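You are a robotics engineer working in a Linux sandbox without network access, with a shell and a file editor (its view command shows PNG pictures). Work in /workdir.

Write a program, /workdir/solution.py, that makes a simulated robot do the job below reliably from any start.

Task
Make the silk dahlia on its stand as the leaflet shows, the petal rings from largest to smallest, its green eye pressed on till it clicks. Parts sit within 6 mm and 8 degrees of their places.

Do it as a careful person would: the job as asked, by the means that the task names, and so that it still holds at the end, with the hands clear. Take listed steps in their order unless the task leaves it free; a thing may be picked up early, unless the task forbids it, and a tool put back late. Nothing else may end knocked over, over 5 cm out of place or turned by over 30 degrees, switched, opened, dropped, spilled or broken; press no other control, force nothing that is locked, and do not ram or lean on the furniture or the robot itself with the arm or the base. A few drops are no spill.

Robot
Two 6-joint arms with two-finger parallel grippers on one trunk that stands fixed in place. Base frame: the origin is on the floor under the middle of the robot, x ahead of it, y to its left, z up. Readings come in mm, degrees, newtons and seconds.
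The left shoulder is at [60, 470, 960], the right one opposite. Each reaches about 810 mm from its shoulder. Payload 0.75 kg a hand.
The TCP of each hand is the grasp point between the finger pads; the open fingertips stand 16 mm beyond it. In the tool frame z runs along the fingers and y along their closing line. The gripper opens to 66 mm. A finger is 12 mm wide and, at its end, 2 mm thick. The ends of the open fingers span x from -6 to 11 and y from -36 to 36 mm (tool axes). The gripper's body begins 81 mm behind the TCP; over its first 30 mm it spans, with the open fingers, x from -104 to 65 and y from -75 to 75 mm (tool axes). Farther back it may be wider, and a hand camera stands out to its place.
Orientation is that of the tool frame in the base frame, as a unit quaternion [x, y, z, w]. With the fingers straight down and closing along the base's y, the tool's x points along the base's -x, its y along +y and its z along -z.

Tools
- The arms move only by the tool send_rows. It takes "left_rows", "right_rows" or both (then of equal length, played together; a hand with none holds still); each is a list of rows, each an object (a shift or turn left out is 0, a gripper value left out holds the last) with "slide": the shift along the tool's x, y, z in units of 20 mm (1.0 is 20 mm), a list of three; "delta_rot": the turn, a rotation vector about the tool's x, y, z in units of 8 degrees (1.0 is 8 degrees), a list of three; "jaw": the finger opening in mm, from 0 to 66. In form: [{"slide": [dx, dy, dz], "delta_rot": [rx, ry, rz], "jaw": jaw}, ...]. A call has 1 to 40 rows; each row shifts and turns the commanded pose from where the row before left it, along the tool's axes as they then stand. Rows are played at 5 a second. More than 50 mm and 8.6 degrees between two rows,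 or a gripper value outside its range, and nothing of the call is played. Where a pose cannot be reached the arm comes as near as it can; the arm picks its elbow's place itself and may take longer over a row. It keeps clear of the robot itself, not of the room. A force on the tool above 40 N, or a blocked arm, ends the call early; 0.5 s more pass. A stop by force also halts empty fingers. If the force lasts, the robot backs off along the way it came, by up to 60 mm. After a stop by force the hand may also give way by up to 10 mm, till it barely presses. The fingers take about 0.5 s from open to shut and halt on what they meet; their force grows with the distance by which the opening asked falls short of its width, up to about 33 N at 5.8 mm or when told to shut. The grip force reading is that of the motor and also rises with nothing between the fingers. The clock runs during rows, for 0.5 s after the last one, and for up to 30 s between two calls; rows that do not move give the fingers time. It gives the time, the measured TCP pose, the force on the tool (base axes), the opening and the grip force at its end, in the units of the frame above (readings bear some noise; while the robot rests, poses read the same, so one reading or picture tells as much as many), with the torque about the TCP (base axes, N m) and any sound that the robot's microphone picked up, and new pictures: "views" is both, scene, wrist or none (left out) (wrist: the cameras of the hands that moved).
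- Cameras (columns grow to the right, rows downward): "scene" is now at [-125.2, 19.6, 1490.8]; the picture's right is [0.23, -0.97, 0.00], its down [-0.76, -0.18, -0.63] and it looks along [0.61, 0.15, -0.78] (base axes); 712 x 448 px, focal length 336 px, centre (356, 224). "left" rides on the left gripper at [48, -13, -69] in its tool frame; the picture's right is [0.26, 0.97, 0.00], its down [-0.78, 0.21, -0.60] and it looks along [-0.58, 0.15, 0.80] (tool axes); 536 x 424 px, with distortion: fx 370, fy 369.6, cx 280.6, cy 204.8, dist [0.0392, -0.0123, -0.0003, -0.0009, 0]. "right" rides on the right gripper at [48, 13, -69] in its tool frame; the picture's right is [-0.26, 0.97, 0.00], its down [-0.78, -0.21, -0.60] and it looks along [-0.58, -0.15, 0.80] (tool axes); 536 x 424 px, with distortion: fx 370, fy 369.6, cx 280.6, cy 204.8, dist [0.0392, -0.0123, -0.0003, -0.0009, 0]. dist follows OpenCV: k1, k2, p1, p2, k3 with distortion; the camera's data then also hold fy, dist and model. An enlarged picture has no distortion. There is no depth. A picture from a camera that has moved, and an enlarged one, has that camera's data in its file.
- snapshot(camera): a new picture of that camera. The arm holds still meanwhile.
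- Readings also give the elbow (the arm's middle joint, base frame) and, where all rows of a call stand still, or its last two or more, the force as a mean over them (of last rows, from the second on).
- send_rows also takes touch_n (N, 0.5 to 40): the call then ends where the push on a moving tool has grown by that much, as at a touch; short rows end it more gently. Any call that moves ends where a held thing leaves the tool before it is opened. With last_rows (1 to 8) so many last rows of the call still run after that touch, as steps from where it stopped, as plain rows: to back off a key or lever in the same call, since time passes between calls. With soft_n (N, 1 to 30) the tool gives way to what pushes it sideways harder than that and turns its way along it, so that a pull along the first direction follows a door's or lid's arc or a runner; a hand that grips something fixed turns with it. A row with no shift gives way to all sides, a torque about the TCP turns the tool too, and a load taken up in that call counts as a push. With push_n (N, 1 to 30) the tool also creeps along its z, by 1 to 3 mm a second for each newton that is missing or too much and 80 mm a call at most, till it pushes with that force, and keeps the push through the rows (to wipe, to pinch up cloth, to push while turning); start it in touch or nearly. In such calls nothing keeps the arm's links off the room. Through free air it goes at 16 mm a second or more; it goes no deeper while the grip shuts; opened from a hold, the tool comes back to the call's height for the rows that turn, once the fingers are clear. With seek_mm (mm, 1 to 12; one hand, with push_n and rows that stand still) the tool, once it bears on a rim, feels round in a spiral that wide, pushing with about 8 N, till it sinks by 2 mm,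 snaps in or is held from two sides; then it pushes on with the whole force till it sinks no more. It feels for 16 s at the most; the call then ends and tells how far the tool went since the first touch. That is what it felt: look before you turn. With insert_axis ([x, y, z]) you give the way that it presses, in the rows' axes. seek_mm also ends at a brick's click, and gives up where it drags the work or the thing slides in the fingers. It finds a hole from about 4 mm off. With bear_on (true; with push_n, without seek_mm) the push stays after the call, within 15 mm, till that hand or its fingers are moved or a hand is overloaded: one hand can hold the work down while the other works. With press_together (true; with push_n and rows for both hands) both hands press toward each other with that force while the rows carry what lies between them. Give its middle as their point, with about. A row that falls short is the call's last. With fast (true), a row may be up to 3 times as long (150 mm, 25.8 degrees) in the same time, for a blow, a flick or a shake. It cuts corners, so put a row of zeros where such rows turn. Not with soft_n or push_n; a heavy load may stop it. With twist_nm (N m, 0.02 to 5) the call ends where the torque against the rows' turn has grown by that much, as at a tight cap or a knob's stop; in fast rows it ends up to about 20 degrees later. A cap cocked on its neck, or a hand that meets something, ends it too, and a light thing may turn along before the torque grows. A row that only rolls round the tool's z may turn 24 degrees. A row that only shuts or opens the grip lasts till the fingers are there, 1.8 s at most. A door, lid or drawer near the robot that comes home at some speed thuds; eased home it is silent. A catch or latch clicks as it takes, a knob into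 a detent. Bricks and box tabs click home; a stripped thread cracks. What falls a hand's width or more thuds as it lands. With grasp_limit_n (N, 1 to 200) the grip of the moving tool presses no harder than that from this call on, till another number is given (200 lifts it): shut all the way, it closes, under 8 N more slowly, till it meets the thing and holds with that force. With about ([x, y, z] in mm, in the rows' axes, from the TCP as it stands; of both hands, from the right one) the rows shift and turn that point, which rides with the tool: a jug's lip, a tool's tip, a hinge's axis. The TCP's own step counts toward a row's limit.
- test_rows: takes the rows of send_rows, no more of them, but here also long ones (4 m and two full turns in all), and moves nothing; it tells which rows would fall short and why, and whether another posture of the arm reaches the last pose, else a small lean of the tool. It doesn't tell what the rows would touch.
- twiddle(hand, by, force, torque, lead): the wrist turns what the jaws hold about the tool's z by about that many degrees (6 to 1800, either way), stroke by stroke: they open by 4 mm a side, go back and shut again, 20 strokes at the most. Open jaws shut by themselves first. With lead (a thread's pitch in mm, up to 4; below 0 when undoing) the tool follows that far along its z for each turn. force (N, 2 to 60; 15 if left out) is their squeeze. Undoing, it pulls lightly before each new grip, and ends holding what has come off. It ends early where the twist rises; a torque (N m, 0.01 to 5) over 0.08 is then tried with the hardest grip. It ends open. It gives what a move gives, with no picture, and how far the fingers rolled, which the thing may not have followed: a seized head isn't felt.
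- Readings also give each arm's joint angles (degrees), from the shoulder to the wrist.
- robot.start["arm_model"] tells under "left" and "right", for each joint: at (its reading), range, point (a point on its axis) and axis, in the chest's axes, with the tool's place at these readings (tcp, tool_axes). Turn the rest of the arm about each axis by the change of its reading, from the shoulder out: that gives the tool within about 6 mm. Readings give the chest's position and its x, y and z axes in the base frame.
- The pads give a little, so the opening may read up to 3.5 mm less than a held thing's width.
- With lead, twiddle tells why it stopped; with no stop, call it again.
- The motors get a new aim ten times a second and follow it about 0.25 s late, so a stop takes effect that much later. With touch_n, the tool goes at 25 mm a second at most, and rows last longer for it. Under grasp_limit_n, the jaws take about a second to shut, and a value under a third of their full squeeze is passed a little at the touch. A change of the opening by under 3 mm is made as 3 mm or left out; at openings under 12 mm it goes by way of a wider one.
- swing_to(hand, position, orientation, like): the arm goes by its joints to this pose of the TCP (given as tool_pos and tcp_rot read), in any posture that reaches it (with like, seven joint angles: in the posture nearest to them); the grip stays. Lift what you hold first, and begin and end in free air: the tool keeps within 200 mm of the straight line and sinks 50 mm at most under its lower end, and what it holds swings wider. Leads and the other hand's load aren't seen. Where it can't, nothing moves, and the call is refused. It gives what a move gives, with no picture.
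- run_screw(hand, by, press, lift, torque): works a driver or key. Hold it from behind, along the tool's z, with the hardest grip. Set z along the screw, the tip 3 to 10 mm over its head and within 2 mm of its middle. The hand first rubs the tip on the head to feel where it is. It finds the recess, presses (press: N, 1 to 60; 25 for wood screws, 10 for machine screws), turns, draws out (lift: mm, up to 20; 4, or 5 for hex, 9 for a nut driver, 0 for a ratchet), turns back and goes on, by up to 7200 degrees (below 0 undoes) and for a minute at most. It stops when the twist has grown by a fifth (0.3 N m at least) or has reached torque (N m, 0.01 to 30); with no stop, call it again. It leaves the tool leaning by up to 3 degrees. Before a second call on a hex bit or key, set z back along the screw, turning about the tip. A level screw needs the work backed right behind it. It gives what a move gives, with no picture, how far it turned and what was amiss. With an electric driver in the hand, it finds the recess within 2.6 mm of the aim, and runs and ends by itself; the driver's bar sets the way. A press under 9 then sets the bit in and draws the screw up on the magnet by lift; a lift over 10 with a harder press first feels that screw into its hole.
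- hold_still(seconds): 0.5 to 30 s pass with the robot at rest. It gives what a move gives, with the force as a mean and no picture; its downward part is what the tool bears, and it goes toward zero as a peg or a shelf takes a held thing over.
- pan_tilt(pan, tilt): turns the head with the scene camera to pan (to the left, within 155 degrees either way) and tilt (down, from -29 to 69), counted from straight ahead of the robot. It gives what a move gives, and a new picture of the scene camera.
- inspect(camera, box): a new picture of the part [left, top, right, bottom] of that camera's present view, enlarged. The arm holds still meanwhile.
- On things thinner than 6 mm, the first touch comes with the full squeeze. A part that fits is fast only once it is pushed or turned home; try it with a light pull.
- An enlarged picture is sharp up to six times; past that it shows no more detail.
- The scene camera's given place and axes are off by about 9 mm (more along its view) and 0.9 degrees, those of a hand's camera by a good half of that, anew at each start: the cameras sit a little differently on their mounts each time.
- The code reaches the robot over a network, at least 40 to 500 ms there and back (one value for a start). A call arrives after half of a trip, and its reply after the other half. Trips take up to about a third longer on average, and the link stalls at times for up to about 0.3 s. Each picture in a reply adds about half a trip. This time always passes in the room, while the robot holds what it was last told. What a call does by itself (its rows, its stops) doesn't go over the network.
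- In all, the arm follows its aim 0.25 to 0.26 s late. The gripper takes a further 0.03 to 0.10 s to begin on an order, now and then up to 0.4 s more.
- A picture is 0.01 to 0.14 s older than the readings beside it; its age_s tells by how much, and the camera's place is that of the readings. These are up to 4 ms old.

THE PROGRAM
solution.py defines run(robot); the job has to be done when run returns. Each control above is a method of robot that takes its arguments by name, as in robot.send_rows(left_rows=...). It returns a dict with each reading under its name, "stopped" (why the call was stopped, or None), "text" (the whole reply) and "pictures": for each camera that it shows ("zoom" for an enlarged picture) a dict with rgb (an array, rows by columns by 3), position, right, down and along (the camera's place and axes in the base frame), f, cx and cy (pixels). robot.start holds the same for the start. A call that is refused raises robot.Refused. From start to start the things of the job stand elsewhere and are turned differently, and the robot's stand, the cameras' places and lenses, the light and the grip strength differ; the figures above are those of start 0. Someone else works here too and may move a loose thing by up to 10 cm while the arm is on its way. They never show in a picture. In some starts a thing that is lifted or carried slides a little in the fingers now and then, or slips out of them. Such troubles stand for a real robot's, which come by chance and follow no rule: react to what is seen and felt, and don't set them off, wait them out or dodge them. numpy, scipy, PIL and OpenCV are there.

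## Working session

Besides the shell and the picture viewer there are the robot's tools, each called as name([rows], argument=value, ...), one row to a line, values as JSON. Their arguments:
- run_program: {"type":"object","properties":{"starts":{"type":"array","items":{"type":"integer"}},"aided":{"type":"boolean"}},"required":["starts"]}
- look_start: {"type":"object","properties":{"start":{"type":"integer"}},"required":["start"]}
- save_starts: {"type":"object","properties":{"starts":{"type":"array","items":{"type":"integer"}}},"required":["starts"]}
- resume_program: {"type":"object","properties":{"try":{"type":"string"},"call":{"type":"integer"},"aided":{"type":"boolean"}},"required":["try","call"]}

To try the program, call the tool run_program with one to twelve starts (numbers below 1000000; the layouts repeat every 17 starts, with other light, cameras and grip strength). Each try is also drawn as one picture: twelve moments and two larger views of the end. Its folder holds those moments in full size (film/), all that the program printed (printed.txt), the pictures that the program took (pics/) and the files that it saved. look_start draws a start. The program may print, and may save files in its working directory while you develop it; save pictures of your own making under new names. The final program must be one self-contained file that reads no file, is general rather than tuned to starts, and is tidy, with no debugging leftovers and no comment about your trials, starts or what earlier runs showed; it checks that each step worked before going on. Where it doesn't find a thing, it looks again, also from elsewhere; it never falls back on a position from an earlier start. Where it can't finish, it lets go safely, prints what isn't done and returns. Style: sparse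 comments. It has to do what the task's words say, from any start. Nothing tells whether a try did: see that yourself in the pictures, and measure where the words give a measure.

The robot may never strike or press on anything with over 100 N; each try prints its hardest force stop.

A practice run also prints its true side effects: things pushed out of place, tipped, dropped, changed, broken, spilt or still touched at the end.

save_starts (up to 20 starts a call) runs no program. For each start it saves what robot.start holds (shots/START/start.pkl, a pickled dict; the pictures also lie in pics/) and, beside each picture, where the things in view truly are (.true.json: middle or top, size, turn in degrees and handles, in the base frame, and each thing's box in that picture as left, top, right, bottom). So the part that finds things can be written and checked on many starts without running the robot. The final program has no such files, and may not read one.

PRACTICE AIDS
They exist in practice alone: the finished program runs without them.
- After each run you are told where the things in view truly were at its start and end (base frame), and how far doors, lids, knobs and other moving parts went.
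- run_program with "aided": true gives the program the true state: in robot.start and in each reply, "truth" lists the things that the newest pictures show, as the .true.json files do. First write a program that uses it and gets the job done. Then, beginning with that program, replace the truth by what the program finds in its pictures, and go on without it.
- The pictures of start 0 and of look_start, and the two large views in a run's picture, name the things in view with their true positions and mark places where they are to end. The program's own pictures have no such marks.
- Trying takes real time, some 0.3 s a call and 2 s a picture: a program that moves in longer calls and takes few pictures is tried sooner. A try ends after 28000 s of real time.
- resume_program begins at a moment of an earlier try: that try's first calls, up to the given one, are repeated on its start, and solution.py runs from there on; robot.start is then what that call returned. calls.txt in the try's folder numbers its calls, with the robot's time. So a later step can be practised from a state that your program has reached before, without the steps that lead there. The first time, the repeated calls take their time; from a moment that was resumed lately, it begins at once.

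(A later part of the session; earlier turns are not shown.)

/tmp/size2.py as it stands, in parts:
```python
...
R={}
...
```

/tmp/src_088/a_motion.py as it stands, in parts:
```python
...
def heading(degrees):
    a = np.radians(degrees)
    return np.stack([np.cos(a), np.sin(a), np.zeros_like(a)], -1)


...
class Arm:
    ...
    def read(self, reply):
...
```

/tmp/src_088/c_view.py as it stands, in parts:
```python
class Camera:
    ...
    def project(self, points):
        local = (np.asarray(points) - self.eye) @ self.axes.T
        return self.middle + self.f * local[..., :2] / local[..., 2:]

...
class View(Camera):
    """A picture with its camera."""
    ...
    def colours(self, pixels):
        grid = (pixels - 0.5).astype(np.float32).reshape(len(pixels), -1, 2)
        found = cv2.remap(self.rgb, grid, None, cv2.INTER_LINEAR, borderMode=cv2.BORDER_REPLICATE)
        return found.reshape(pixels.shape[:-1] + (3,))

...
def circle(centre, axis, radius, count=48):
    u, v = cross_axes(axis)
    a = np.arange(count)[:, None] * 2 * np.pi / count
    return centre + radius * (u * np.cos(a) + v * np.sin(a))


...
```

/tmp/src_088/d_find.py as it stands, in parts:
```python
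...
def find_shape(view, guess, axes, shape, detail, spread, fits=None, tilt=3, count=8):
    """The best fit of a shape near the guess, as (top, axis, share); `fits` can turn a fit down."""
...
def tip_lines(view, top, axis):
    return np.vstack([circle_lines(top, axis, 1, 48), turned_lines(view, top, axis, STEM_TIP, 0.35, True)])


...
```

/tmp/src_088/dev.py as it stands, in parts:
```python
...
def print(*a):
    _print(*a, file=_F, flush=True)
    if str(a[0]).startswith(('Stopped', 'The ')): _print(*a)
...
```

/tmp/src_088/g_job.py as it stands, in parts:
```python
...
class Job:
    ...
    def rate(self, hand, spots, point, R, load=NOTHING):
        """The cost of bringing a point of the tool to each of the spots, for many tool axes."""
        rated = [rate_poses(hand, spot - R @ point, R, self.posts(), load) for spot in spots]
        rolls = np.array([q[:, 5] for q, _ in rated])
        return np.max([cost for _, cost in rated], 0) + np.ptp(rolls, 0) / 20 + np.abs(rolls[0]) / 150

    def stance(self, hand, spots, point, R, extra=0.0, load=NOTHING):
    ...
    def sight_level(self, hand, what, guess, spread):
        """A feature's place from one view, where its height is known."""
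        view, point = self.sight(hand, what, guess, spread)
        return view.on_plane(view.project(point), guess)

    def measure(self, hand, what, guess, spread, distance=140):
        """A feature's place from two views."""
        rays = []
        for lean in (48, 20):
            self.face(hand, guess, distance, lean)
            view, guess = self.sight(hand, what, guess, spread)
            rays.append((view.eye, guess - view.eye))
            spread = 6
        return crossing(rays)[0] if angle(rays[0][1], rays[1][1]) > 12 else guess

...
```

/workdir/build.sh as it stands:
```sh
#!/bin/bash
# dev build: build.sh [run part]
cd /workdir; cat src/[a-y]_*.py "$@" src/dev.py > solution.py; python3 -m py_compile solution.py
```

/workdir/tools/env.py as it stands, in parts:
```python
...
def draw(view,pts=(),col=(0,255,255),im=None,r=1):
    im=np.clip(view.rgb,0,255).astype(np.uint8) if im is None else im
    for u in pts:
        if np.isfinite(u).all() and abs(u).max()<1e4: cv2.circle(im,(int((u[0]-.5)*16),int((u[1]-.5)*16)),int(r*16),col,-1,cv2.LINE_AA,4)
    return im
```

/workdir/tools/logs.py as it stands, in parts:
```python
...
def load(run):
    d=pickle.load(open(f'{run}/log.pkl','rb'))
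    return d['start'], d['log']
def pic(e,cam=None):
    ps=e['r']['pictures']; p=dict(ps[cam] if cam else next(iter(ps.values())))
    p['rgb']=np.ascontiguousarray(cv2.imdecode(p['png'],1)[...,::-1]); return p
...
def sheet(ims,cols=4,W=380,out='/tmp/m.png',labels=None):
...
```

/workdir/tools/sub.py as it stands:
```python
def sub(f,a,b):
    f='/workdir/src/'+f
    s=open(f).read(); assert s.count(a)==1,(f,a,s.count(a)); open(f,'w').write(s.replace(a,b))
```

View /tmp/m1.png

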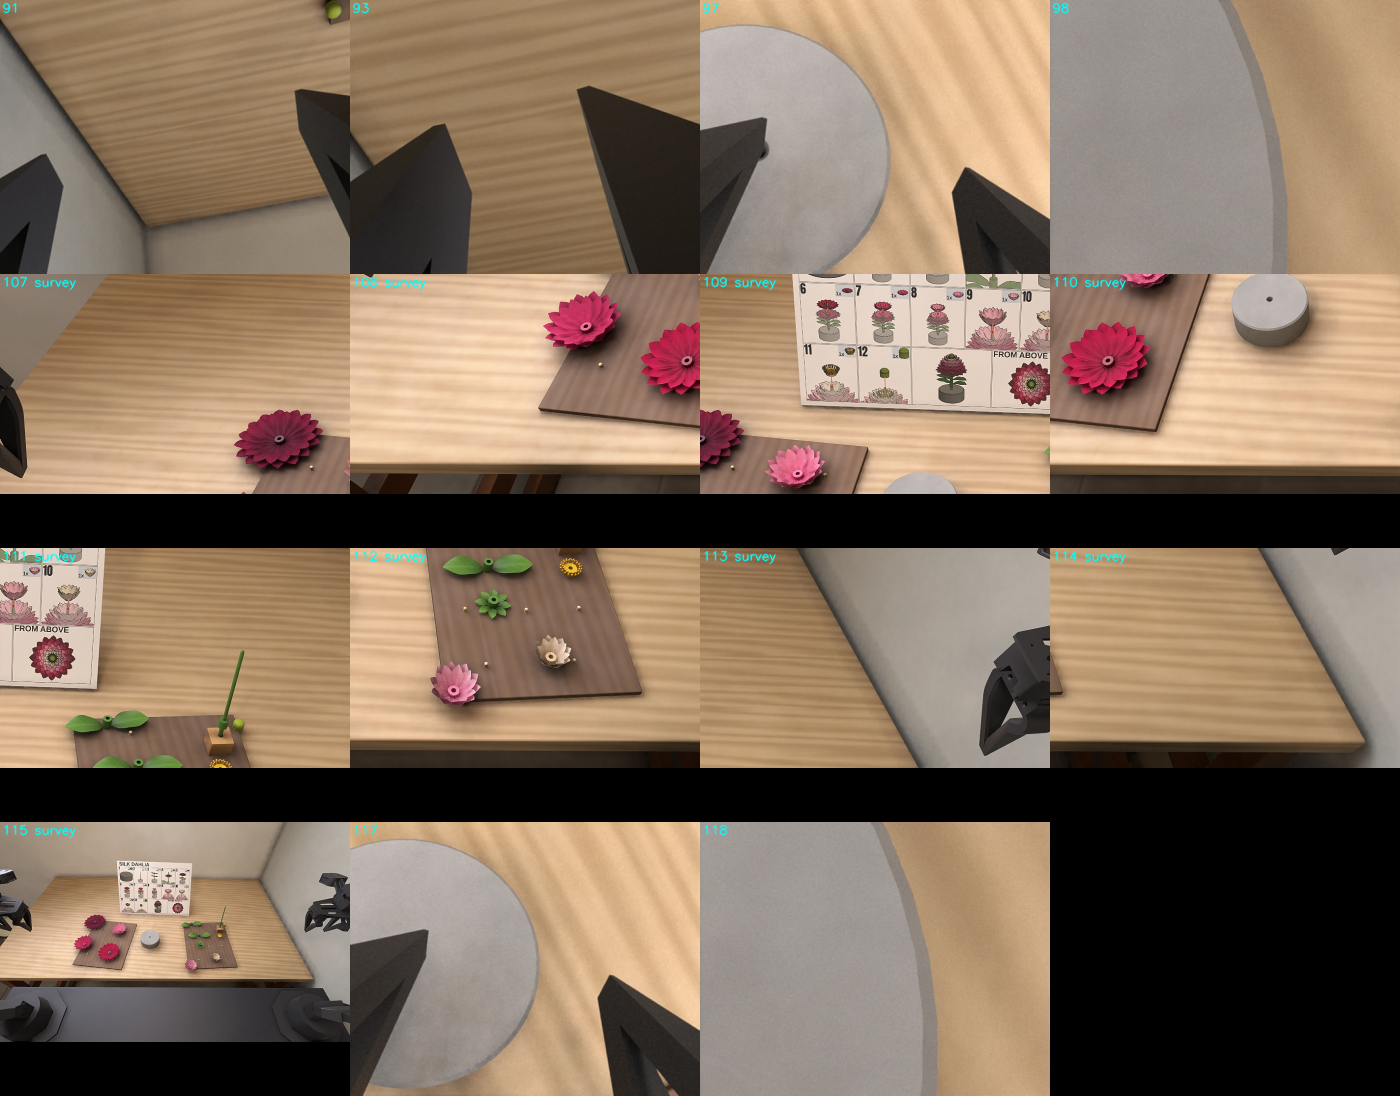

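View /tmp/m.png

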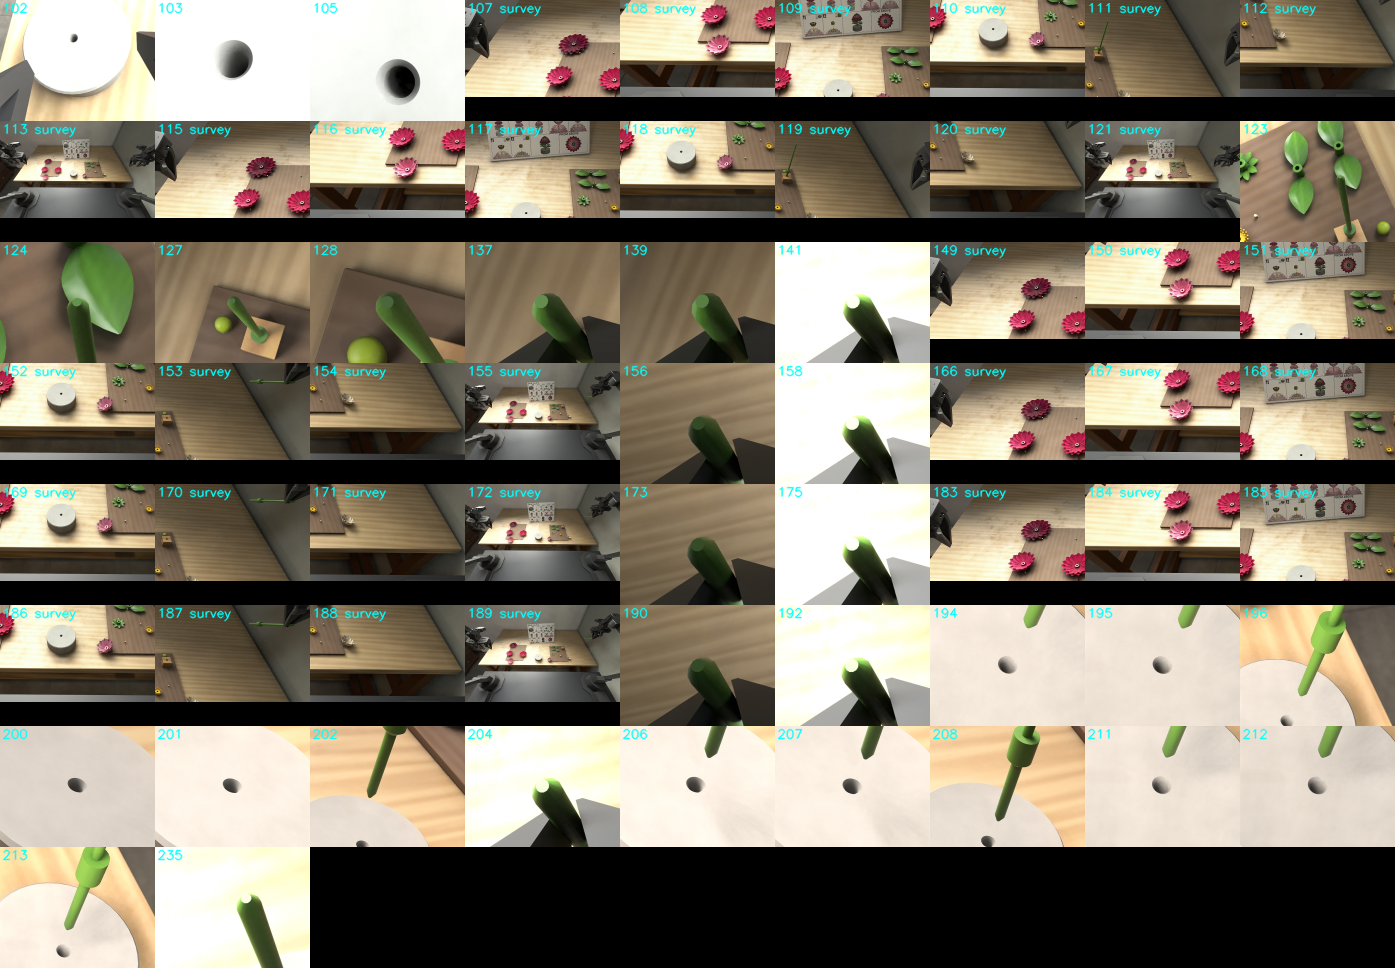

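```bash
cd /workdir && cat tools/env.py; cat src/dev.py | head -60; cat src/e_hand.py | sed -n 1,75p; cat src/b_plan.py | sed -n 1,60p
```

```text
import sys,glob; sys.path.insert(0,'/workdir/tools')
from logs import *
for f in sorted(glob.glob('/workdir/src/[a-z]_*.py')): exec(compile(open(f).read(),f,'exec'))
np.set_printoptions(precision=2,suppress=True,linewidth=200)
def draw(view,pts=(),col=(0,255,255),im=None,r=1):
    im=np.clip(view.rgb,0,255).astype(np.uint8) if im is None else im
    for u in pts:
        if np.isfinite(u).all() and abs(u).max()<1e4: cv2.circle(im,(int((u[0]-.5)*16),int((u[1]-.5)*16)),int(r*16),col,-1,cv2.LINE_AA,4)
    return im


import pickle as _pickle, traceback as _tb, time as _time
class Spy:
    def __init__(s, robot):
        s._r = robot; s.start = robot.start; s.Refused = robot.Refused; s.log = []; s.tag = None; s.n = 0; s.truth = {}
        s.t = 0
    def __getattr__(s, name):
        f = getattr(s._r, name)
        def call(**k):
            s.n += 1
            r = f(**k)
            e = {a: b for a, b in r.items() if a not in ('pictures', 'arm_model')}
            e['pictures'] = {c: {**{a: b for a, b in p.items() if a != 'rgb'}, 'png': cv2.imencode('.jpg', p['rgb'][..., ::-1], [cv2.IMWRITE_JPEG_QUALITY, 96, cv2.IMWRITE_JPEG_SAMPLING_FACTOR, cv2.IMWRITE_JPEG_SAMPLING_FACTOR_444])[1]} for c, p in (r.get('pictures') or {}).items()}
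            s.t = r.get('t', s.t)
            if r.get('heard'): print('  [%d] HEARD' % s.n, r['heard'])
            if r.get('stopped'): print('  [%d] STOP' % s.n, r['stopped'])
            s.log.append(dict(n=s.n, call=name, args=k, tag=s.tag, r=e))
            return r
        return call
    def save(s):
        _pickle.dump(dict(start=s.start, log=s.log), open('log.pkl', 'wb'))
np.set_printoptions(precision=2, suppress=True, linewidth=200)
_F = open('notes.txt', 'w')
_print = print
def print(*a):
    _print(*a, file=_F, flush=True)
    if str(a[0]).startswith(('Stopped', 'The ')): _print(*a)
def note(*a): print('  [%d]' % SPY.n, *a)
_run = run
def run(robot):
    global SPY
    SPY = Spy(robot)
    try:
        _run(SPY)
    except Exception:
        print(_tb.format_exc()); _print(_tb.format_exc()[-300:])
    SPY.save()
    print('END calls', SPY.n, 'cpu', round(_time.process_time()))
_fs = find_shape
def find_shape(view, guess, axes, shape, *a, **k):
    out = _fs(view, guess, axes, shape, *a, **k)
    if 'SPY' in globals() and shape.__name__ != 'eye_lines':
        SPY.log[-1].setdefault('shape', []).append((shape.__name__, view.eye, view.axes, guess, axes, [x for x in a if not callable(x)], out))
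    return out
_fb = find_bore
def find_bore(view, *a):
    out = _fb(view, *a)
    if 'SPY' in globals(): SPY.log[-1].setdefault('bore', []).append((view.eye, view.axes, a, out))
    return out
_run2 = run
def run(robot):
    import resource
    _run2(robot)
    print('rss', resource.getrusage(resource.RUSAGE_SELF).ru_maxrss // 1024)


def finger_corners(width, side):
    """One finger, from the middle of the fingertips: its end, and a section 18 mm farther back."""
    y = width / 2 + 0.05
    corners = [(5, y, 0), (-5, y, 0), (-5, y + 1.6, 0), (5, y + 1.6, 0),
               (7.9, y + 2.05, -18), (-11.9, y + 2.05, -18), (-11.9, y + 10.85, -18), (7.9, y + 10.85, -18)]
    return np.array(corners) * [1, side, 1]


class Hand(Arm):
    """An arm with its camera."""

    def __init__(self, robot, hand):
        super().__init__(robot, hand)
        first = View(robot.start["pictures"][hand])
        self.lens = first.f, first.middle, first.size
        self.mount = np.array([47.8, -12.64 * self.side, -69.45]), Rotation.from_matrix(first.axes @ self.R).as_matrix()
        self.bias = first.eye - self.p - self.R @ self.mount[0]
        self.tip = np.array([3.3, 0.0, 17.5])
        self.load = self.held = self.view = None
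        self.forget()

    def forget(self):
        self.seat, self.sightings = self.mount, []
        self.correct(np.zeros(6))

    def release(self, jaw):
        self.unload()
        self.load = None
        self.grip(jaw)

    def parking(self):
        """Out of the way; with a load farther from the shoulder."""
        return PARK + [0, 25, -25, 0, 0, 0] if self.load else PARK

    def before_camera(self, distance):
        """A point that the camera sees just above the fingertips."""
        return self.seat[0] + unit(self.tip - self.seat[0] + [8, 0, 0]) * distance

    def load_balls(self):
        if self.load is None:
            return OPEN_FINGERS
        top, axis = self.held
        if self.load.name == "stem":
            return np.array([[*(top - axis * depth), 7] for depth in range(0, 179, 22)])
        end = top - axis * self.load.length
        return np.c_[np.vstack([circle(end, axis, self.load.size / 2 * k, 12) for k in (0.05, 0.5, 1)]), np.full(36, 3)]

    def camera(self):
        return Camera(self.p + self.R @ self.seat[0], self.seat[1] @ self.R.T, *self.lens)

    def look(self, points, border=0.0):
        box = self.camera().box(points, border)
        view = View(self.robot.inspect(camera=self.hand, box=box)["pictures"]["zoom"])
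        R = Rotation.from_matrix(view.axes.T @ self.mount[1]).as_matrix()
        view.bias = view.eye - R @ self.mount[0] - self.told[0]
        self.locate(view.eye - R @ self.mount[0], R)
        camera = self.camera()
        view.eye, view.axes, self.view = camera.eye, camera.axes, view
        return view

    def fit_errors(self, seen):
        """Fit the joints' offsets and the camera's seat to all sightings of one point; gives its place and scatter."""
        self.sightings.append((self.motors, self.view.axes @ (seen - self.view.eye)))
        motors, point = (np.array(column) for column in zip(*self.sightings))
        spread = np.array([0.01, 0.5, 0.5, 3, 2, 3, 4, 4, 5, 0.6, 0.6, 0.6, 1])
        ray, far = unit(point), norm(point) / 150

        def places(x):
            p, R = self.fk(motors + x[:6])
            axes = R @ (self.mount[1] @ turn(x[9:12])).T
            seen = p + R @ (self.mount[0] + x[6:9]) + np.einsum("nij,nj->ni", axes, point * (1 + x[12] / 100 * far[:, None]))
            return seen, axes



TABLE = 740.0
BOARD, STAND_TOP = TABLE + 8, TABLE + 40
AREA = (200, 1000), (-650, 660)
PARK = np.array([0, -35, 115, 0, 90, 0.0])
# The hand as balls in tool axes: x, y, z, radius.
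HAND_BALLS = np.array(
    [(0, s * y, z, r) for s in (-1, 1) for y, z, r in ((20, -25, 19), (24, -52, 28), (28, -90, 28), (58, -90, 26))]
    + [(52, 0, -76, 27), (-84, 12, -112, 26), (-84, -12, -112, 26), (-50, 0, -115, 24), (0, 0, -92, 30),
       (0, 0, -130, 38), (0, 0, -165, 38), (0, 0, -200, 42)], float)
OPEN_FINGERS = np.array([(0, 0, 8, 8), (0, -32, 8, 9), (0, 32, 8, 9), (0, -38, -15, 14), (0, 38, -15, 14)], float)
NOTHING = np.zeros((0, 4))


def gap_to(points, posts):
    """Distance from points to upright posts (x, y, radius, top); below zero inside."""
    gap = np.full(points.shape[:-1], np.inf)
    for x, y, radius, top in posts:
        aside, above = norm(points[..., :2] - [x, y]) - radius, points[..., 2] - top
        gap = np.minimum(gap, np.hypot(np.maximum(aside, 0), np.maximum(above, 0)) + np.minimum(np.maximum(aside, above), 0))
    return gap


def body(arm, q, load):
    """Centres and radii of the balls that make up the forearm, the hand and its load."""
    elbow, wrist, tcp, R = arm.chain(np.atleast_2d(q))
    balls = np.vstack([HAND_BALLS, load])
    hand = tcp[:, None] + np.einsum("nij,kj->nki", R, balls[:, :3])
    links = wrist[:, None] + (elbow - wrist)[:, None] * np.linspace(0.15, 1, 6)[:, None]
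    return np.concatenate([hand, links], 1), np.r_[balls[:, 3], [38] * 6]


def shadow(hand):
    """An arm as posts for the other one to keep off."""
    points, radii = body(hand, hand.q, hand.load_balls())
    return [(x, y, radius + 10, z + radius + 10) for (x, y, z), radius in zip(points[0], radii)]


def clearance(arm, q, posts, load):
    """Least gap between the arm with its load and the table, the wall, the robot's platform or the posts."""
    points, radii = body(arm, q, load)
    x, y, z = np.moveaxis(points, -1, 0)
    platform = np.hypot(np.maximum(x - 180, 0), np.maximum(z - 836, 0))
    gap = np.min([z - BOARD, y - AREA[1][0], platform, gap_to(points, [*posts, (*arm.shoulder[:2], 75, 1000)])], 0)
    return (gap - radii).min(1)


def rate_poses(arm, p, R, posts, load):
    """Joint angles and a cost for each pose; the cost is infinite where it can't be used."""
    q = arm.ik(p, R)
    gap, margin = clearance(arm, q, posts, load), arm.margin(q)
    cost = (np.maximum(25 - gap, 0) / 8) ** 2 + (np.maximum(14 - margin, 0) / 5) ** 2
    cost += (np.maximum(32 - q[:, 4], 0) / 7) ** 2 + (q[:, 3] / 70) ** 2
    return q, np.where((gap > 3) & (margin > 0) & (q[:, 4] > 12), cost, np.inf)


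def route(arm, goal, posts, load):
    """A path of joint angles to the goal that keeps off the posts, by lifting the hand or else by tucking the arm in."""
    def lifted(q, height):
```

```bash
cd /workdir && cat > tools/glare.py <<'EOF'
# glare.py PREFIX...: replay the sightings of the tip whose face is bright or whose share was low
exec(open('/workdir/tools/env.py').read())
def old(view, top, axis):
    red, green, blue = np.median(view.colours(view.project(circle(top, axis, 0.6, 16))), 0)
    return green > 0.97 * red and 0.36 * green < blue < 0.9 * green
ims=[];lab=[];N=0
for d in sorted(sum([glob.glob('runs/'+a+'*') for a in sys.argv[1:]],[])):
    try: s,L=load(d)
    except Exception: continue
    for e in L:
        for name,eye,axes,guess,ax,a,out in e.get('shape',[]):
            if name!='tip_lines' or a[1]>10 or 'zoom' not in e['r']['pictures']: continue
            N+=1
            if out[2]>0.7: continue
            v=View(pic(e)); v.eye,v.axes=eye,axes
            free=find_shape(v,guess,ax,tip_lines,*a); new=find_shape(v,guess,ax,tip_lines,*a,is_green)
            face,cone=(np.median(v.colours(v.project(circle(free[0]-free[1]*z,free[1],r,16))),0) for r,z in((.6,0),(1.8,2)))
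            print(d[5:],e['n'],'was %.2f free %.2f new %.2f'%(out[2],free[2],new[2]),face.round(),cone.round())
            ims.append(draw(v,v.project(tip_lines(v,*new[:2]).mean(1)),(255,0,255))); lab.append(d[-3:]+':%d'%e['n'])
print(N); sheet(ims[:40],8,175,labels=lab)
EOF
python3 tools/glare.py 091 086 085 088 087
```

```text
085_start219 308 was 0.63 free 0.63 new 0.63 [127. 168.  76.] [113. 124.  66.]
086_start240 253 was 0.60 free 0.59 new 0.59 [112. 155.  66.] [101. 113.  58.]
088_start241 354 was 0.67 free 0.69 new 0.69 [130. 162.  79.] [ 93. 103.  48.]
091_start259 140 was 0.63 free 0.65 new 0.65 [60. 80. 39.] [54. 65. 31.]
091_start259 235 was 0.66 free 0.65 new 0.65 [175. 215. 130.] [102. 133.  59.]
091_start261 136 was 0.65 free 0.65 new 0.65 [77. 98. 55.] [59. 69. 36.]
091_start262 141 was 0.47 free 0.80 new 0.38 [254. 255. 241.] [130. 171.  80.]
091_start262 158 was 0.40 free 0.78 new 0.36 [254. 255. 240.] [128. 166.  79.]
091_start262 175 was 0.38 free 0.88 new 0.40 [255. 255. 247.] [144. 190.  89.]
091_start262 235 was 0.46 free 0.89 new 0.44 [255. 255. 231.] [129. 170.  78.]
091_start262 517 was 0.65 free 0.64 new 0.64 [195. 238. 149.] [118. 131.  62.]
091_start264 137 was 0.69 free 0.70 new 0.70 [ 86. 116.  52.] [77. 96. 46.]
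091_start265 138 was 0.61 free 0.61 new 0.61 [62. 83. 45.] [51. 63. 31.]
1147
```

```bash
cd /workdir && cat > /tmp/e.py <<'EOF'
exec(open('/workdir/tools/sub.py').read())
sub('d_find.py','''    red, green, blue = np.median(view.colours(view.project(circle(top, axis, 0.6, 16))), 0)
''','''    """Judged by the tip's face, or by the cone round it where the face glares."""
    face, cone = (np.median(view.colours(view.project(circle(top - axis * depth, axis, radius, 16))), 0)
                  for radius, depth in ((0.6, 0), (1.8, 2)))
    red, green, blue = cone if face[1] > 240 else face
''')
sub('g_job.py','''        """The cost of bringing a point of the tool to each of the spots, for many tool axes."""
''','''        """The cost of bringing a point of the tool to each of the spots, for many tool axes; later tries favour other sides."""
''')
sub('g_job.py','''        return np.max([cost for _, cost in rated], 0) + np.ptp(rolls, 0) / 20 + np.abs(rolls[0]) / 150
''','''        variety = R[:, :, 2] @ heading(137 * self.tries) * (self.tries > 1)
        return np.max([cost for _, cost in rated], 0) + np.ptp(rolls, 0) / 20 + np.abs(rolls[0]) / 150 + variety
''')
sub('g_job.py','''        """A feature's place from two views."""
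        rays = []
''','''        """A feature's place from two views; a rough guess is first bettered from where the fingers hide less."""
        if spread > 16:
            self.face(hand, guess, distance + 2 * spread, 40)
            guess, spread = self.sight_level(hand, what, guess, spread), 16
        rays = []
''')
EOF
python3 /tmp/e.py && python3 tools/glare.py 091 | grep 262; grep -n "def leanings" -A16 src/*.py; grep -n "self.rate(\|self.measure(" src/*.py
```

```text
091_start262 141 was 0.47 free 0.80 new 0.80 [254. 255. 241.] [130. 171.  80.]
091_start262 158 was 0.40 free 0.78 new 0.78 [254. 255. 240.] [128. 166.  79.]
091_start262 175 was 0.38 free 0.88 new 0.88 [255. 255. 247.] [144. 190.  89.]
091_start262 235 was 0.46 free 0.89 new 0.89 [255. 255. 231.] [129. 170.  78.]
091_start262 517 was 0.65 free 0.64 new 0.64 [195. 238. 149.] [118. 131.  62.]
src/a_motion.py:67:def leanings(axis, leans):
src/a_motion.py-68-    """Tool axes for these leans toward all sides, and the lean of each."""
src/a_motion.py-69-    sides = circle(0, axis, 1, 72)
src/a_motion.py-70-    return np.array([leaning(axis, toward, lean) for lean in leans for toward in sides]), np.repeat(leans, len(sides))
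src/a_motion.py-71-
src/a_motion.py-72-
src/a_motion.py-73-def lean_of(axis):
src/a_motion.py-74-    """The lean of the fingers against an axis that is given in the tool's frame."""
src/a_motion.py-75-    return np.degrees(np.arctan2(axis[0], -axis[2]))
src/a_motion.py-76-
src/a_motion.py-77-
src/a_motion.py-78-class Arm:
src/a_motion.py-79-    """Kinematics, and moves that allow for the sag and friction of the joints."""
src/a_motion.py-80-
src/a_motion.py-81-    LOW = np.array([-170, -100, 24, -168, -100, -170.0])  # a nearly straight elbow could bend the wrong way
src/a_motion.py-82-    HIGH = np.array([170, 67, 170, 168, 120, 170.0])
src/a_motion.py-83-
src/g_job.py:203:        cost = self.rate(hand, spots, point, R, load) + extra
src/g_job.py:301:        seen = [self.measure(hand, "stand's hole", before, 48 + 4 * self.tries) for hand in self.hands]
src/g_job.py:423:        tip = self.measure(hand, "stem's tip", self.tip, 10, 130)
src/g_job.py:427:        other.correct(other.zero, tip - self.measure(other, "stem's tip", tip, 9, 130))
src/g_job.py:484:        return R, self.rate(hand, self.over_stem(part), part.grip_point(hand), R) + np.abs(leans - min(40, leans[0] - 5)) / 6
src/g_job.py:807:            cost = self.rate(hand, [spot + lifts, spot + lifts + UP * 40], middle, R)
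```

```bash
cd /workdir && sed -n 75,155p src/e_hand.py; cat runs/0[6-9]*/notes.txt | grep "^tip " | awk '{print $NF}' | sort -n | awk '{a[NR]=$1}END{print NR, a[1],a[2],a[3],a[5],a[10],a[int(NR/2)]}'; cat runs/0[6-9]*/notes.txt | grep TROUBLE | sed 's/.*TROUBLE //; s/[0-9]\+/N/g' | sort | uniq -c | sort -rn | head -40
```

```text
        def errors(x):
            seen, axes = places(x)
            miss = np.einsum("nji,nj->ni", axes, seen - x[13:])
            return np.r_[across(miss, ray).ravel() / 0.2, np.sum(miss * ray, 1) / (0.5 * far ** 2), x[:13] / spread]

        x = np.r_[np.zeros(13), places(np.zeros(13))[0][0]]
        x = least_squares(errors, least_squares(errors, x).x, loss="soft_l1").x
        self.seat = self.mount[0] + x[6:9], self.mount[1] @ turn(x[9:12])
        self.correct(x[:6])
        return x[13:], 0.2 * np.sort(norm(errors(x)[:3 * len(point)].reshape(-1, 3)))[-2:][0]

    def find_fingertips(self):
        def finger_lines(view, tip, axis):
            return np.vstack([hull_lines(view, finger_corners(view.jaw, side) + tip, 4, 0.7) for side in (-1, 1)])

        views = []
        for jaw in (60, 16):
            self.send([], jaw, rest=4)
            ends = np.vstack([finger_corners(jaw, side)[:4] for side in (-1, 1)]) + self.tip
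            view = self.look(self.p + ends @ self.R.T, 10)
            view.eye, view.axes, view.jaw = self.seat[0], self.seat[1], self.width
            views.append(view)
        self.grip(60)
        tip, _, share = fit_shape(views, finger_lines, self.tip, UP, (20, 12, 6, 3, 2), (3, 0.01))
        print('tip', self.hand, tip, share)  # dev
        if share > 0.33 and norm(tip - self.tip) < 5:
            self.tip = tip


def viewing_poses(hand, target, posts, count):
    """Unlike postures from which the hand's camera sees the target."""
    rng = np.random.default_rng(0)
    R = np.array([leaning(UP, heading(rng.uniform(0, 360)), rng.uniform(0, 50)) for _ in range(1500)])
    R = turn(rng.normal(0, 6, (len(R), 3))) @ R
    ray = unit(unit(hand.tip - hand.seat[0]) + rng.uniform(-0.1, 0.1, (len(R), 3)) + [0.12, 0, 0.08])
    p = target - np.einsum("nij,nj->ni", R, hand.seat[0] + ray * rng.uniform(135, 210, (len(R), 1)))
    q, cost = rate_poses(hand, p, R, posts, OPEN_FINGERS)
    q = q[(cost < 2.5) & (np.einsum("nj,nj->n", R[:, 2], ray) < -0.78)]
    weighted = q * [3, 2, 1.5, 1.5, 1.5, 0.5]
    chosen = [np.argmin(norm(weighted - np.median(weighted, 0)))]
    while len(chosen) < count:
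        chosen.append(np.argmax(norm(weighted[:, None] - weighted[chosen]).min(1)))
    order = [chosen.pop(0)]
    while chosen:
        order.append(chosen.pop(np.argmin(norm(q[chosen] - q[order[-1]]))))
    return q[order]


def finger_cloud(width):
    """Points along both fingers, from the middle of the fingertips."""
    corners = np.array([finger_corners(width, side) for side in (-1, 1)])
    return np.linspace(corners[:, :4], corners[:, :4] + 2.5 * (corners[:, 4:] - corners[:, :4]), 7).reshape(-1, 3)


class Head:
    """The scene camera."""

    def __init__(self, robot):
        self.robot = robot
        self.whole = View(robot.pan_tilt(pan=0, tilt=50)["pictures"]["scene"])
        self.fix = np.eye(3)

    def camera(self):
        return Camera(self.whole.eye, self.whole.axes @ self.fix.T, self.whole.f, self.whole.middle, self.whole.size)

    def zoom(self, box):
        view = View(self.robot.inspect(camera="scene", box=[float(edge) for edge in box])["pictures"]["zoom"])
        view.axes = view.axes @ self.fix.T
        return view

    def tiles(self):
        """Enlarged pictures that cover the table."""
        pixels = self.camera().project(np.array([(x, y, TABLE) for x in AREA[0] for y in AREA[1]]))
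        low, high = np.maximum(pixels.min(0), 0), np.minimum(pixels.max(0), self.whole.size)
        half = self.whole.size / 8
        spots = [np.linspace(a + h, b - h, int(np.ceil((b - a) / (1.95 * h)))) for a, b, h in zip(low, high, half)]
        return [self.zoom([x - half[0], y - half[1], x + half[0], y + half[1]]) for x in spots[0] for y in spots[1]]

    def correct(self, seen, true):
        self.fix = turn_onto(seen - self.whole.eye, true - self.whole.eye) @ self.fix
328 0.37142857142857144 0.38095238095238093 0.44176706827309237 0.4581673306772908 0.476 0.5928853754940712
     77 test drop
     49 the N mm ring lay upside down
     47 a place is out of the right hand's reach
     42 a smaller ring lies where the N mm ring was expected
     38 the second leaf collar is not where it was seen
     33 the stand's hole is not where it was expected
     27 the stem's tip is not where it was expected
     27 the N mm ring is not where it was seen
     26 the N mm ring has to be taken anew
     17 a place is out of the left hand's reach
     12 the N mm ring is not in the fingers
      9 the stamen crown is not where it was seen
      9 stopped in row N (right hand): the held thing left the tool; the commanded pose is now the measured one
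      8 the calyx has to be taken anew
      8 the N mm ring is not to be seen
      7 stopped in row N (left hand): the held thing left the tool; the commanded pose is now the measured one
      6 the stand has moved
      6 the second leaf collar has to be taken anew
      6 the eye has to be taken anew
      5 the stem is not where it was seen
      5 the stamen crown is not seen in its place
      5 the eye is not to be seen
      4 the second leaf collar is not to be seen
      4 the eye is not where it was seen
      4 the calyx did not serve to calibrate the right arm
      4 the N mm ring is not seen in its place
      4 a pose is out of reach
      3 the grip on the N mm ring is poor
      3 the eye is not in the fingers
      3 the N mm ring has moved
      3 the N mm ring did not serve to calibrate the right arm
      3 the N mm ring did not serve to calibrate the left arm
      2 the stamen crown is not to be seen
      2 the stamen crown has to be taken anew
      2 the second leaf collar is not seen in its place
      2 the second leaf collar has moved
      2 the fingers don't get at the calyx
      2 the eye has moved
      1 the stamen crown is not in the fingers
      1 the stamen crown has moved
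```

```bash
cd /workdir && ./build.sh && sed -i 's/heading(137 \* self.tries) \* (self.tries > 1)/heading(137 * (self.tries + len(self.loose)))/' solution.py && grep -n "137" solution.py && python3 -m py_compile solution.py
```

```text
1369:        variety = R[:, :, 2] @ heading(137 * (self.tries + len(self.loose)))
```

run_program(starts=[266,262,267,268,269,270,271,272], aided=true)

```text
start 266: the program ran to its end; ended at 1751 s after 940 calls; force stops 0; side effects: none; picture: runs/092_start266/film.png
truly, at the start (base frame, mm): flower stand middle [474.0, 111.0, 760.0], turned 25.0 degrees; dahlia stem middle [555.0, -268.0, 837.0], turned -87.0 degrees; dahlia leaf collar middle [510.0, -153.0, 757.0], turned -87.0 degrees; dahlia leaf collar middle [592.0, -116.0, 757.0], turned -81.0 degrees; dahlia calyx middle [449.0, -154.0, 754.0], turned -98.0 degrees; petal ring middle [602.0, 438.0, 754.0], turned 14.0 degrees; petal ring middle [392.0, 307.0, 758.0], turned 163.0 degrees; petal ring middle [443.0, 448.0, 760.0], turned 51.0 degrees; petal ring middle [538.0, 287.0, 761.0], turned 74.0 degrees; petal ring middle [316.0, -93.0, 762.0], turned 150.0 degrees; petal ring middle [364.0, -217.0, 760.0], turned 142.0 degrees; stamen crown middle [507.0, -266.0, 755.0], turned -44.0 degrees; flower eye middle [592.0, -307.0, 755.0], turned -112.0 degrees; dahlia trimmings board middle [464.0, -195.0, 757.0], turned -87.0 degrees; dahlia parts board middle [464.0, 335.0, 747.0], turned -96.0 degrees
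truly, at the end (base frame, mm): flower stand middle [474.0, 111.0, 760.0], turned 25.0 degrees; dahlia leaf collar middle [473.0, 110.0, 829.0], turned -14.0 degrees; dahlia leaf collar middle [473.0, 110.0, 811.0], turned -16.0 degrees; petal ring middle [473.0, 110.0, 856.0], turned -33.0 degrees; petal ring middle [473.0, 110.0, 869.0], turned 60.0 degrees; petal ring middle [473.0, 109.0, 881.0], turned 83.0 degrees; petal ring middle [473.0, 109.0, 891.0], turned 66.0 degrees; petal ring middle [472.0, 109.0, 900.0], turned -114.0 degrees; petal ring middle [473.0, 109.0, 907.0], turned -40.0 degrees; stamen crown middle [473.0, 109.0, 911.0], turned 66.0 degrees; flower eye middle [472.0, 109.0, 921.0], turned -134.0 degrees; dahlia parts board middle [464.0, 335.0, 747.0], turned -96.0 degrees

start 262: the program ran to its end; ended at 1414 s after 838 calls; force stops 0; side effects: none; picture: runs/092_start262/film.png
truly, at the start (base frame, mm): flower stand middle [414.0, 54.0, 760.0], turned -13.0 degrees; dahlia stem middle [602.0, -308.0, 837.0], turned -90.0 degrees; dahlia leaf collar middle [569.0, -196.0, 757.0], turned 77.0 degrees; dahlia leaf collar middle [630.0, -190.0, 757.0], turned -90.0 degrees; dahlia calyx middle [495.0, -150.0, 754.0], turned -90.0 degrees; petal ring middle [661.0, 471.0, 754.0], turned -36.0 degrees; petal ring middle [476.0, 274.0, 758.0], turned 125.0 degrees; petal ring middle [484.0, 468.0, 760.0], turned -73.0 degrees; petal ring middle [360.0, 418.0, 754.0], turned -19.0 degrees; petal ring middle [385.0, -97.0, 755.0], turned 111.0 degrees; petal ring middle [411.0, -363.0, 753.0], turned 60.0 degrees; stamen crown middle [459.0, -254.0, 755.0], turned -123.0 degrees; flower eye middle [641.0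, -313.0, 755.0], turned 131.0 degrees; dahlia trimmings board middle [515.0, -230.0, 757.0], turned -90.0 degrees; dahlia parts board middle [531.0, 381.0, 747.0], turned -90.0 degrees
truly, at the end (base frame, mm): flower stand middle [414.0, 54.0, 760.0], turned -13.0 degrees; dahlia leaf collar middle [413.0, 55.0, 811.0], turned -80.0 degrees; petal ring middle [413.0, 56.0, 856.0], turned -133.0 degrees; petal ring middle [413.0, 56.0, 869.0], turned 122.0 degrees; petal ring middle [413.0, 56.0, 881.0], turned -56.0 degrees; petal ring middle [413.0, 57.0, 891.0], turned 25.0 degrees; petal ring middle [413.0, 56.0, 900.0], turned 40.0 degrees; petal ring middle [413.0, 57.0, 907.0], turned -70.0 degrees; stamen crown middle [413.0, 57.0, 911.0], turned -154.0 degrees; flower eye middle [413.0, 57.0, 921.0], turned -68.0 degrees; dahlia parts board middle [531.0, 381.0, 747.0], turned -90.0 degrees

start 267: the program ran to its end; ended at 1970 s after 1063 calls; force stops 0; side effects: none; picture: runs/092_start267/film.png
truly, at the start (base frame, mm): flower stand middle [487.0, 68.0, 760.0], turned -36.0 degrees; dahlia stem middle [552.0, -358.0, 837.0], turned -90.0 degrees; dahlia leaf collar middle [488.0, -148.0, 751.0], turned 107.0 degrees; dahlia leaf collar middle [578.0, -180.0, 757.0], turned 85.0 degrees; dahlia calyx middle [711.0, -326.0, 746.0], turned 99.0 degrees; petal ring middle [584.0, 381.0, 754.0], turned -26.0 degrees; petal ring middle [334.0, 172.0, 758.0], turned -12.0 degrees; petal ring middle [384.0, 416.0, 759.0], turned -46.0 degrees; petal ring middle [550.0, 214.0, 761.0], turned -90.0 degrees; petal ring middle [393.0, -197.0, 762.0], turned 75.0 degrees; petal ring middle [387.0, -375.0, 760.0],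 turned -161.0 degrees; stamen crown middle [558.0, -399.0, 755.0], turned 32.0 degrees; flower eye middle [502.0, -339.0, 755.0], turned -42.0 degrees; dahlia trimmings board middle [465.0, -280.0, 757.0], turned -90.0 degrees; dahlia parts board middle [465.0, 290.0, 747.0], turned -90.0 degrees
truly, at the end (base frame, mm): flower stand middle [487.0, 68.0, 760.0], turned -36.0 degrees; dahlia leaf collar middle [486.0, 67.0, 811.0], turned 74.0 degrees; petal ring middle [486.0, 66.0, 856.0], turned -32.0 degrees; petal ring middle [486.0, 66.0, 869.0], turned -69.0 degrees; petal ring middle [486.0, 66.0, 881.0], turned -2.0 degrees; petal ring middle [486.0, 65.0, 891.0], turned -83.0 degrees; petal ring middle [485.0, 65.0, 900.0], turned 173.0 degrees; petal ring middle [485.0, 65.0, 907.0], turned 70.0 degrees; stamen crown middle [485.0, 65.0, 911.0], turned -1.0 degrees; flower eye middle [485.0, 65.0, 921.0], turned 65.0 degrees; dahlia parts board middle [465.0, 290.0, 747.0], turned -90.0 degrees

start 268: the program ran to its end; ended at 1893 s after 1137 calls; force stops 0; side effects: none; picture: runs/092_start268/film.png
truly, at the start (base frame, mm): flower stand middle [378.0, 20.0, 760.0], turned -20.0 degrees; dahlia stem middle [502.0, -308.0, 837.0], turned -90.0 degrees; dahlia leaf collar middle [463.0, -190.0, 757.0], turned -90.0 degrees; dahlia leaf collar middle [579.0, -160.0, 751.0], turned 91.0 degrees; dahlia calyx middle [255.0, -353.0, 749.0], turned -8.0 degrees; petal ring middle [530.0, 422.0, 754.0], turned 68.0 degrees; petal ring middle [381.0, 241.0, 758.0], turned -79.0 degrees; petal ring middle [364.0, 373.0, 760.0], turned 115.0 degrees; petal ring middle [516.0, 252.0, 761.0], turned -79.0 degrees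; petal ring middle [295.0, -112.0, 762.0], turned 135.0 degrees; petal ring middle [296.0, -227.0, 760.0], turned 45.0 degrees; stamen crown middle [536.0, -264.0, 755.0], turned 96.0 degrees; flower eye middle [310.0, -297.0, 755.0], turned 57.0 degrees; dahlia trimmings board middle [415.0, -230.0, 757.0], turned -90.0 degrees; dahlia parts board middle [419.0, 311.0, 747.0], turned -79.0 degrees
truly, at the end (base frame, mm): flower stand middle [378.0, 20.0, 760.0], turned -20.0 degrees; dahlia leaf collar middle [378.0, 18.0, 811.0], turned -68.0 degrees; dahlia leaf collar middle [378.0, 18.0, 829.0], turned 112.0 degrees; petal ring middle [379.0, 17.0, 856.0], turned 32.0 degrees; petal ring middle [380.0, 17.0, 869.0], turned -171.0 degrees; petal ring middle [379.0, 17.0, 881.0], turned 141.0 degrees; petal ring middle [379.0, 17.0, 891.0], turned 41.0 degrees; petal ring middle [380.0, 17.0, 900.0], turned -24.0 degrees; petal ring middle [380.0, 17.0, 907.0], turned -56.0 degrees; stamen crown middle [380.0, 17.0, 911.0], turned -69.0 degrees; flower eye middle [380.0, 16.0, 921.0], turned 24.0 degrees; dahlia parts board middle [419.0, 311.0, 747.0], turned -79.0 degrees

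start 269: the program ran to its end; ended at 1592 s after 862 calls; force stops 0; side effects: none; picture: runs/092_start269/film.png
truly, at the start (base frame, mm): flower stand middle [392.0, 73.0, 760.0], turned 16.0 degrees; dahlia stem middle [552.0, -258.0, 837.0], turned -90.0 degrees; dahlia leaf collar middle [327.0, -309.0, 749.0], turned -4.0 degrees; dahlia leaf collar middle [593.0, -151.0, 757.0], turned 114.0 degrees; dahlia calyx middle [497.0, -93.0, 754.0], turned -120.0 degrees; petal ring middle [599.0, 510.0, 754.0], turned -91.0 degrees; petal ring middle [384.0, 259.0, 754.0], turned -108.0 degrees; petal ring middle [335.0, 464.0, 760.0], turned -133.0 degrees; petal ring middle [581.0, 309.0, 761.0], turned 169.0 degrees; petal ring middle [303.0, -124.0, 756.0], turned 54.0 degrees; petal ring middle [360.0, -225.0, 760.0], turned -90.0 degrees; stamen crown middle [459.0, -305.0, 752.0], turned -174.0 degrees; flower eye middle [600.0, -277.0, 755.0], turned 94.0 degrees; dahlia trimmings board middle [465.0, -180.0, 757.0], turned -90.0 degrees; dahlia parts board middle [474.0, 396.0, 747.0], turned -86.0 degrees
truly, at the end (base frame, mm): flower stand middle [392.0, 73.0, 760.0], turned 16.0 degrees; dahlia leaf collar middle [391.0, 73.0, 829.0], turned -48.0 degrees; dahlia leaf collar middle [391.0, 73.0, 811.0], turned 132.0 degrees; petal ring middle [390.0, 73.0, 856.0], turned -171.0 degrees; petal ring middle [390.0, 72.0, 869.0], turned 40.0 degrees; petal ring middle [389.0, 72.0, 881.0], turned -122.0 degrees; petal ring middle [389.0, 72.0, 891.0], turned -62.0 degrees; petal ring middle [389.0, 72.0, 900.0], turned -155.0 degrees; petal ring middle [389.0, 72.0, 907.0], turned 160.0 degrees; stamen crown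 middle [388.0, 72.0, 911.0], turned -3.0 degrees; flower eye middle [389.0, 72.0, 921.0], turned 75.0 degrees; dahlia parts board middle [474.0, 396.0, 747.0], turned -86.0 degrees

start 270: the program ran to its end; ended at 1398 s after 839 calls; force stops 0; side effects: none; picture: runs/092_start270/film.png
truly, at the start (base frame, mm): flower stand middle [380.0, 71.0, 760.0], turned 163.0 degrees; dahlia stem middle [562.0, -280.0, 837.0], turned -89.0 degrees; dahlia leaf collar middle [522.0, -162.0, 757.0], turned -89.0 degrees; dahlia leaf collar middle [589.0, -162.0, 757.0], turned -89.0 degrees; dahlia calyx middle [438.0, -98.0, 754.0], turned 44.0 degrees; petal ring middle [510.0, 406.0, 754.0], turned -5.0 degrees; petal ring middle [347.0, 308.0, 758.0], turned -96.0 degrees; petal ring middle [307.0, 464.0, 760.0], turned 43.0 degrees; petal ring middle [517.0, 267.0, 758.0], turned -109.0 degrees; petal ring middle [355.0, -89.0, 762.0], turned 89.0 degrees; petal ring middle [384.0, -311.0, 760.0], turned 25.0 degrees; stamen crown middle [487.0, -279.0, 755.0], turned 152.0 degrees; flower eye middle [388.0, -243.0, 755.0], turned -38.0 degrees; dahlia trimmings board middle [474.0, -203.0, 757.0], turned -89.0 degrees; dahlia parts board middle [443.0, 397.0, 747.0], turned -90.0 degrees
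truly, at the end (base frame, mm): flower stand middle [380.0, 71.0, 760.0], turned 163.0 degrees; dahlia leaf collar middle [379.0, 70.0, 811.0], turned -71.0 degrees; dahlia calyx middle [379.0, 69.0, 844.0], turned -75.0 degrees; petal ring middle [378.0, 69.0, 856.0], turned 149.0 degrees; petal ring middle [379.0, 69.0, 869.0], turned -161.0 degrees; petal ring middle [379.0, 69.0, 881.0], turned 53.0 degrees; petal ring middle [378.0, 68.0, 891.0], turned -178.0 degrees; petal ring middle [378.0, 69.0, 900.0], turned -62.0 degrees; petal ring middle [378.0, 69.0, 907.0], turned -74.0 degrees; stamen crown middle [378.0, 68.0, 911.0], turned 127.0 degrees; flower eye middle [378.0, 68.0, 921.0], turned 62.0 degrees; dahlia parts board middle [443.0, 397.0, 747.0], turned -90.0 degrees

start 271: the program ran to its end; ended at 1468 s after 886 calls; force stops 0; side effects: none; picture: runs/092_start271/film.png
truly, at the start (base frame, mm): flower stand middle [483.0, -13.0, 760.0], turned -55.0 degrees; dahlia stem middle [552.0, -308.0, 837.0], turned -90.0 degrees; dahlia leaf collar middle [513.0, -190.0, 757.0], turned -90.0 degrees; dahlia leaf collar middle [596.0, -194.0, 757.0], turned -74.0 degrees; dahlia calyx middle [445.0, -150.0, 754.0], turned -90.0 degrees; petal ring middle [517.0, 416.0, 754.0], turned -6.0 degrees; petal ring middle [339.0, 277.0, 758.0], turned 142.0 degrees; petal ring middle [350.0, 424.0, 760.0], turned -20.0 degrees; petal ring middle [531.0, 216.0, 761.0], turned -93.0 degrees; petal ring middle [324.0, -200.0, 762.0], turned -97.0 degrees; petal ring middle [372.0, -347.0, 760.0], turned 133.0 degrees; stamen crown middle [585.0, -360.0, 750.0], turned 158.0 degrees; flower eye middle [447.0, -336.0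, 755.0], turned -54.0 degrees; dahlia trimmings board middle [465.0, -230.0, 757.0], turned -90.0 degrees
truly, at the end (base frame, mm): flower stand middle [497.0, 67.0, 760.0], turned -56.0 degrees; dahlia leaf collar middle [496.0, 67.0, 811.0], turned -12.0 degrees; dahlia leaf collar middle [496.0, 68.0, 829.0], turned -18.0 degrees; dahlia calyx middle [496.0, 68.0, 844.0], turned -8.0 degrees; petal ring middle [495.0, 69.0, 856.0], turned -3.0 degrees; petal ring middle [496.0, 68.0, 869.0], turned 61.0 degrees; petal ring middle [495.0, 69.0, 881.0], turned 29.0 degrees; petal ring middle [495.0, 69.0, 891.0], turned -89.0 degrees; petal ring middle [495.0, 70.0, 900.0], turned 1.0 degrees; petal ring middle [495.0, 70.0, 907.0], turned 163.0 degrees; stamen crown middle [495.0, 70.0, 911.0], turned -78.0 degrees; flower eye middle [495.0, 69.0, 921.0], turned -139.0 degrees; dahlia parts board middle [472.0, 336.0, 747.0], turned -96.0 degrees

start 272: the program ran to its end; ended at 1534 s after 870 calls; force stops 0; side effects: none; picture: runs/092_start272/film.png
truly, at the start (base frame, mm): flower stand middle [484.0, -75.0, 760.0], turned 155.0 degrees; dahlia stem middle [652.0, -358.0, 837.0], turned -90.0 degrees; dahlia leaf collar middle [613.0, -240.0, 757.0], turned -90.0 degrees; dahlia leaf collar middle [710.0, -249.0, 757.0], turned 178.0 degrees; dahlia calyx middle [520.0, -244.0, 754.0], turned -176.0 degrees; petal ring middle [636.0, 403.0, 751.0], turned 94.0 degrees; petal ring middle [502.0, 157.0, 757.0], turned 125.0 degrees; petal ring middle [457.0, 392.0, 760.0], turned 159.0 degrees; petal ring middle [661.0, 165.0, 761.0], turned 29.0 degrees; petal ring middle [436.0, -332.0, 762.0], turned -141.0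 degrees; petal ring middle [714.0, -317.0, 760.0], turned 15.0 degrees; stamen crown middle [552.0, -406.0, 752.0], turned 108.0 degrees; flower eye middle [502.0, -316.0, 755.0], turned -178.0 degrees; dahlia parts board middle [567.0, 278.0, 747.0], turned -93.0 degrees; dahlia trimmings board middle [565.0, -280.0, 757.0], turned -90.0 degrees
truly, at the end (base frame, mm): flower stand middle [484.0, -75.0, 760.0], turned 155.0 degrees; dahlia leaf collar middle [484.0, -77.0, 829.0], turned -48.0 degrees; dahlia leaf collar middle [484.0, -76.0, 811.0], turned 132.0 degrees; petal ring middle [484.0, -77.0, 856.0], turned -38.0 degrees; petal ring middle [484.0, -78.0, 869.0], turned -174.0 degrees; petal ring middle [484.0, -79.0, 881.0], turned -129.0 degrees; petal ring middle [484.0, -78.0, 891.0], turned -78.0 degrees; petal ring middle [484.0, -79.0, 900.0], turned 0.0 degrees; petal ring middle [483.0, -79.0, 907.0], turned -46.0 degrees; stamen crown middle [484.0, -79.0, 911.0], turned -32.0 degrees; flower eye middle [483.0, -79.0, 921.0], turned -161.0 degrees
```

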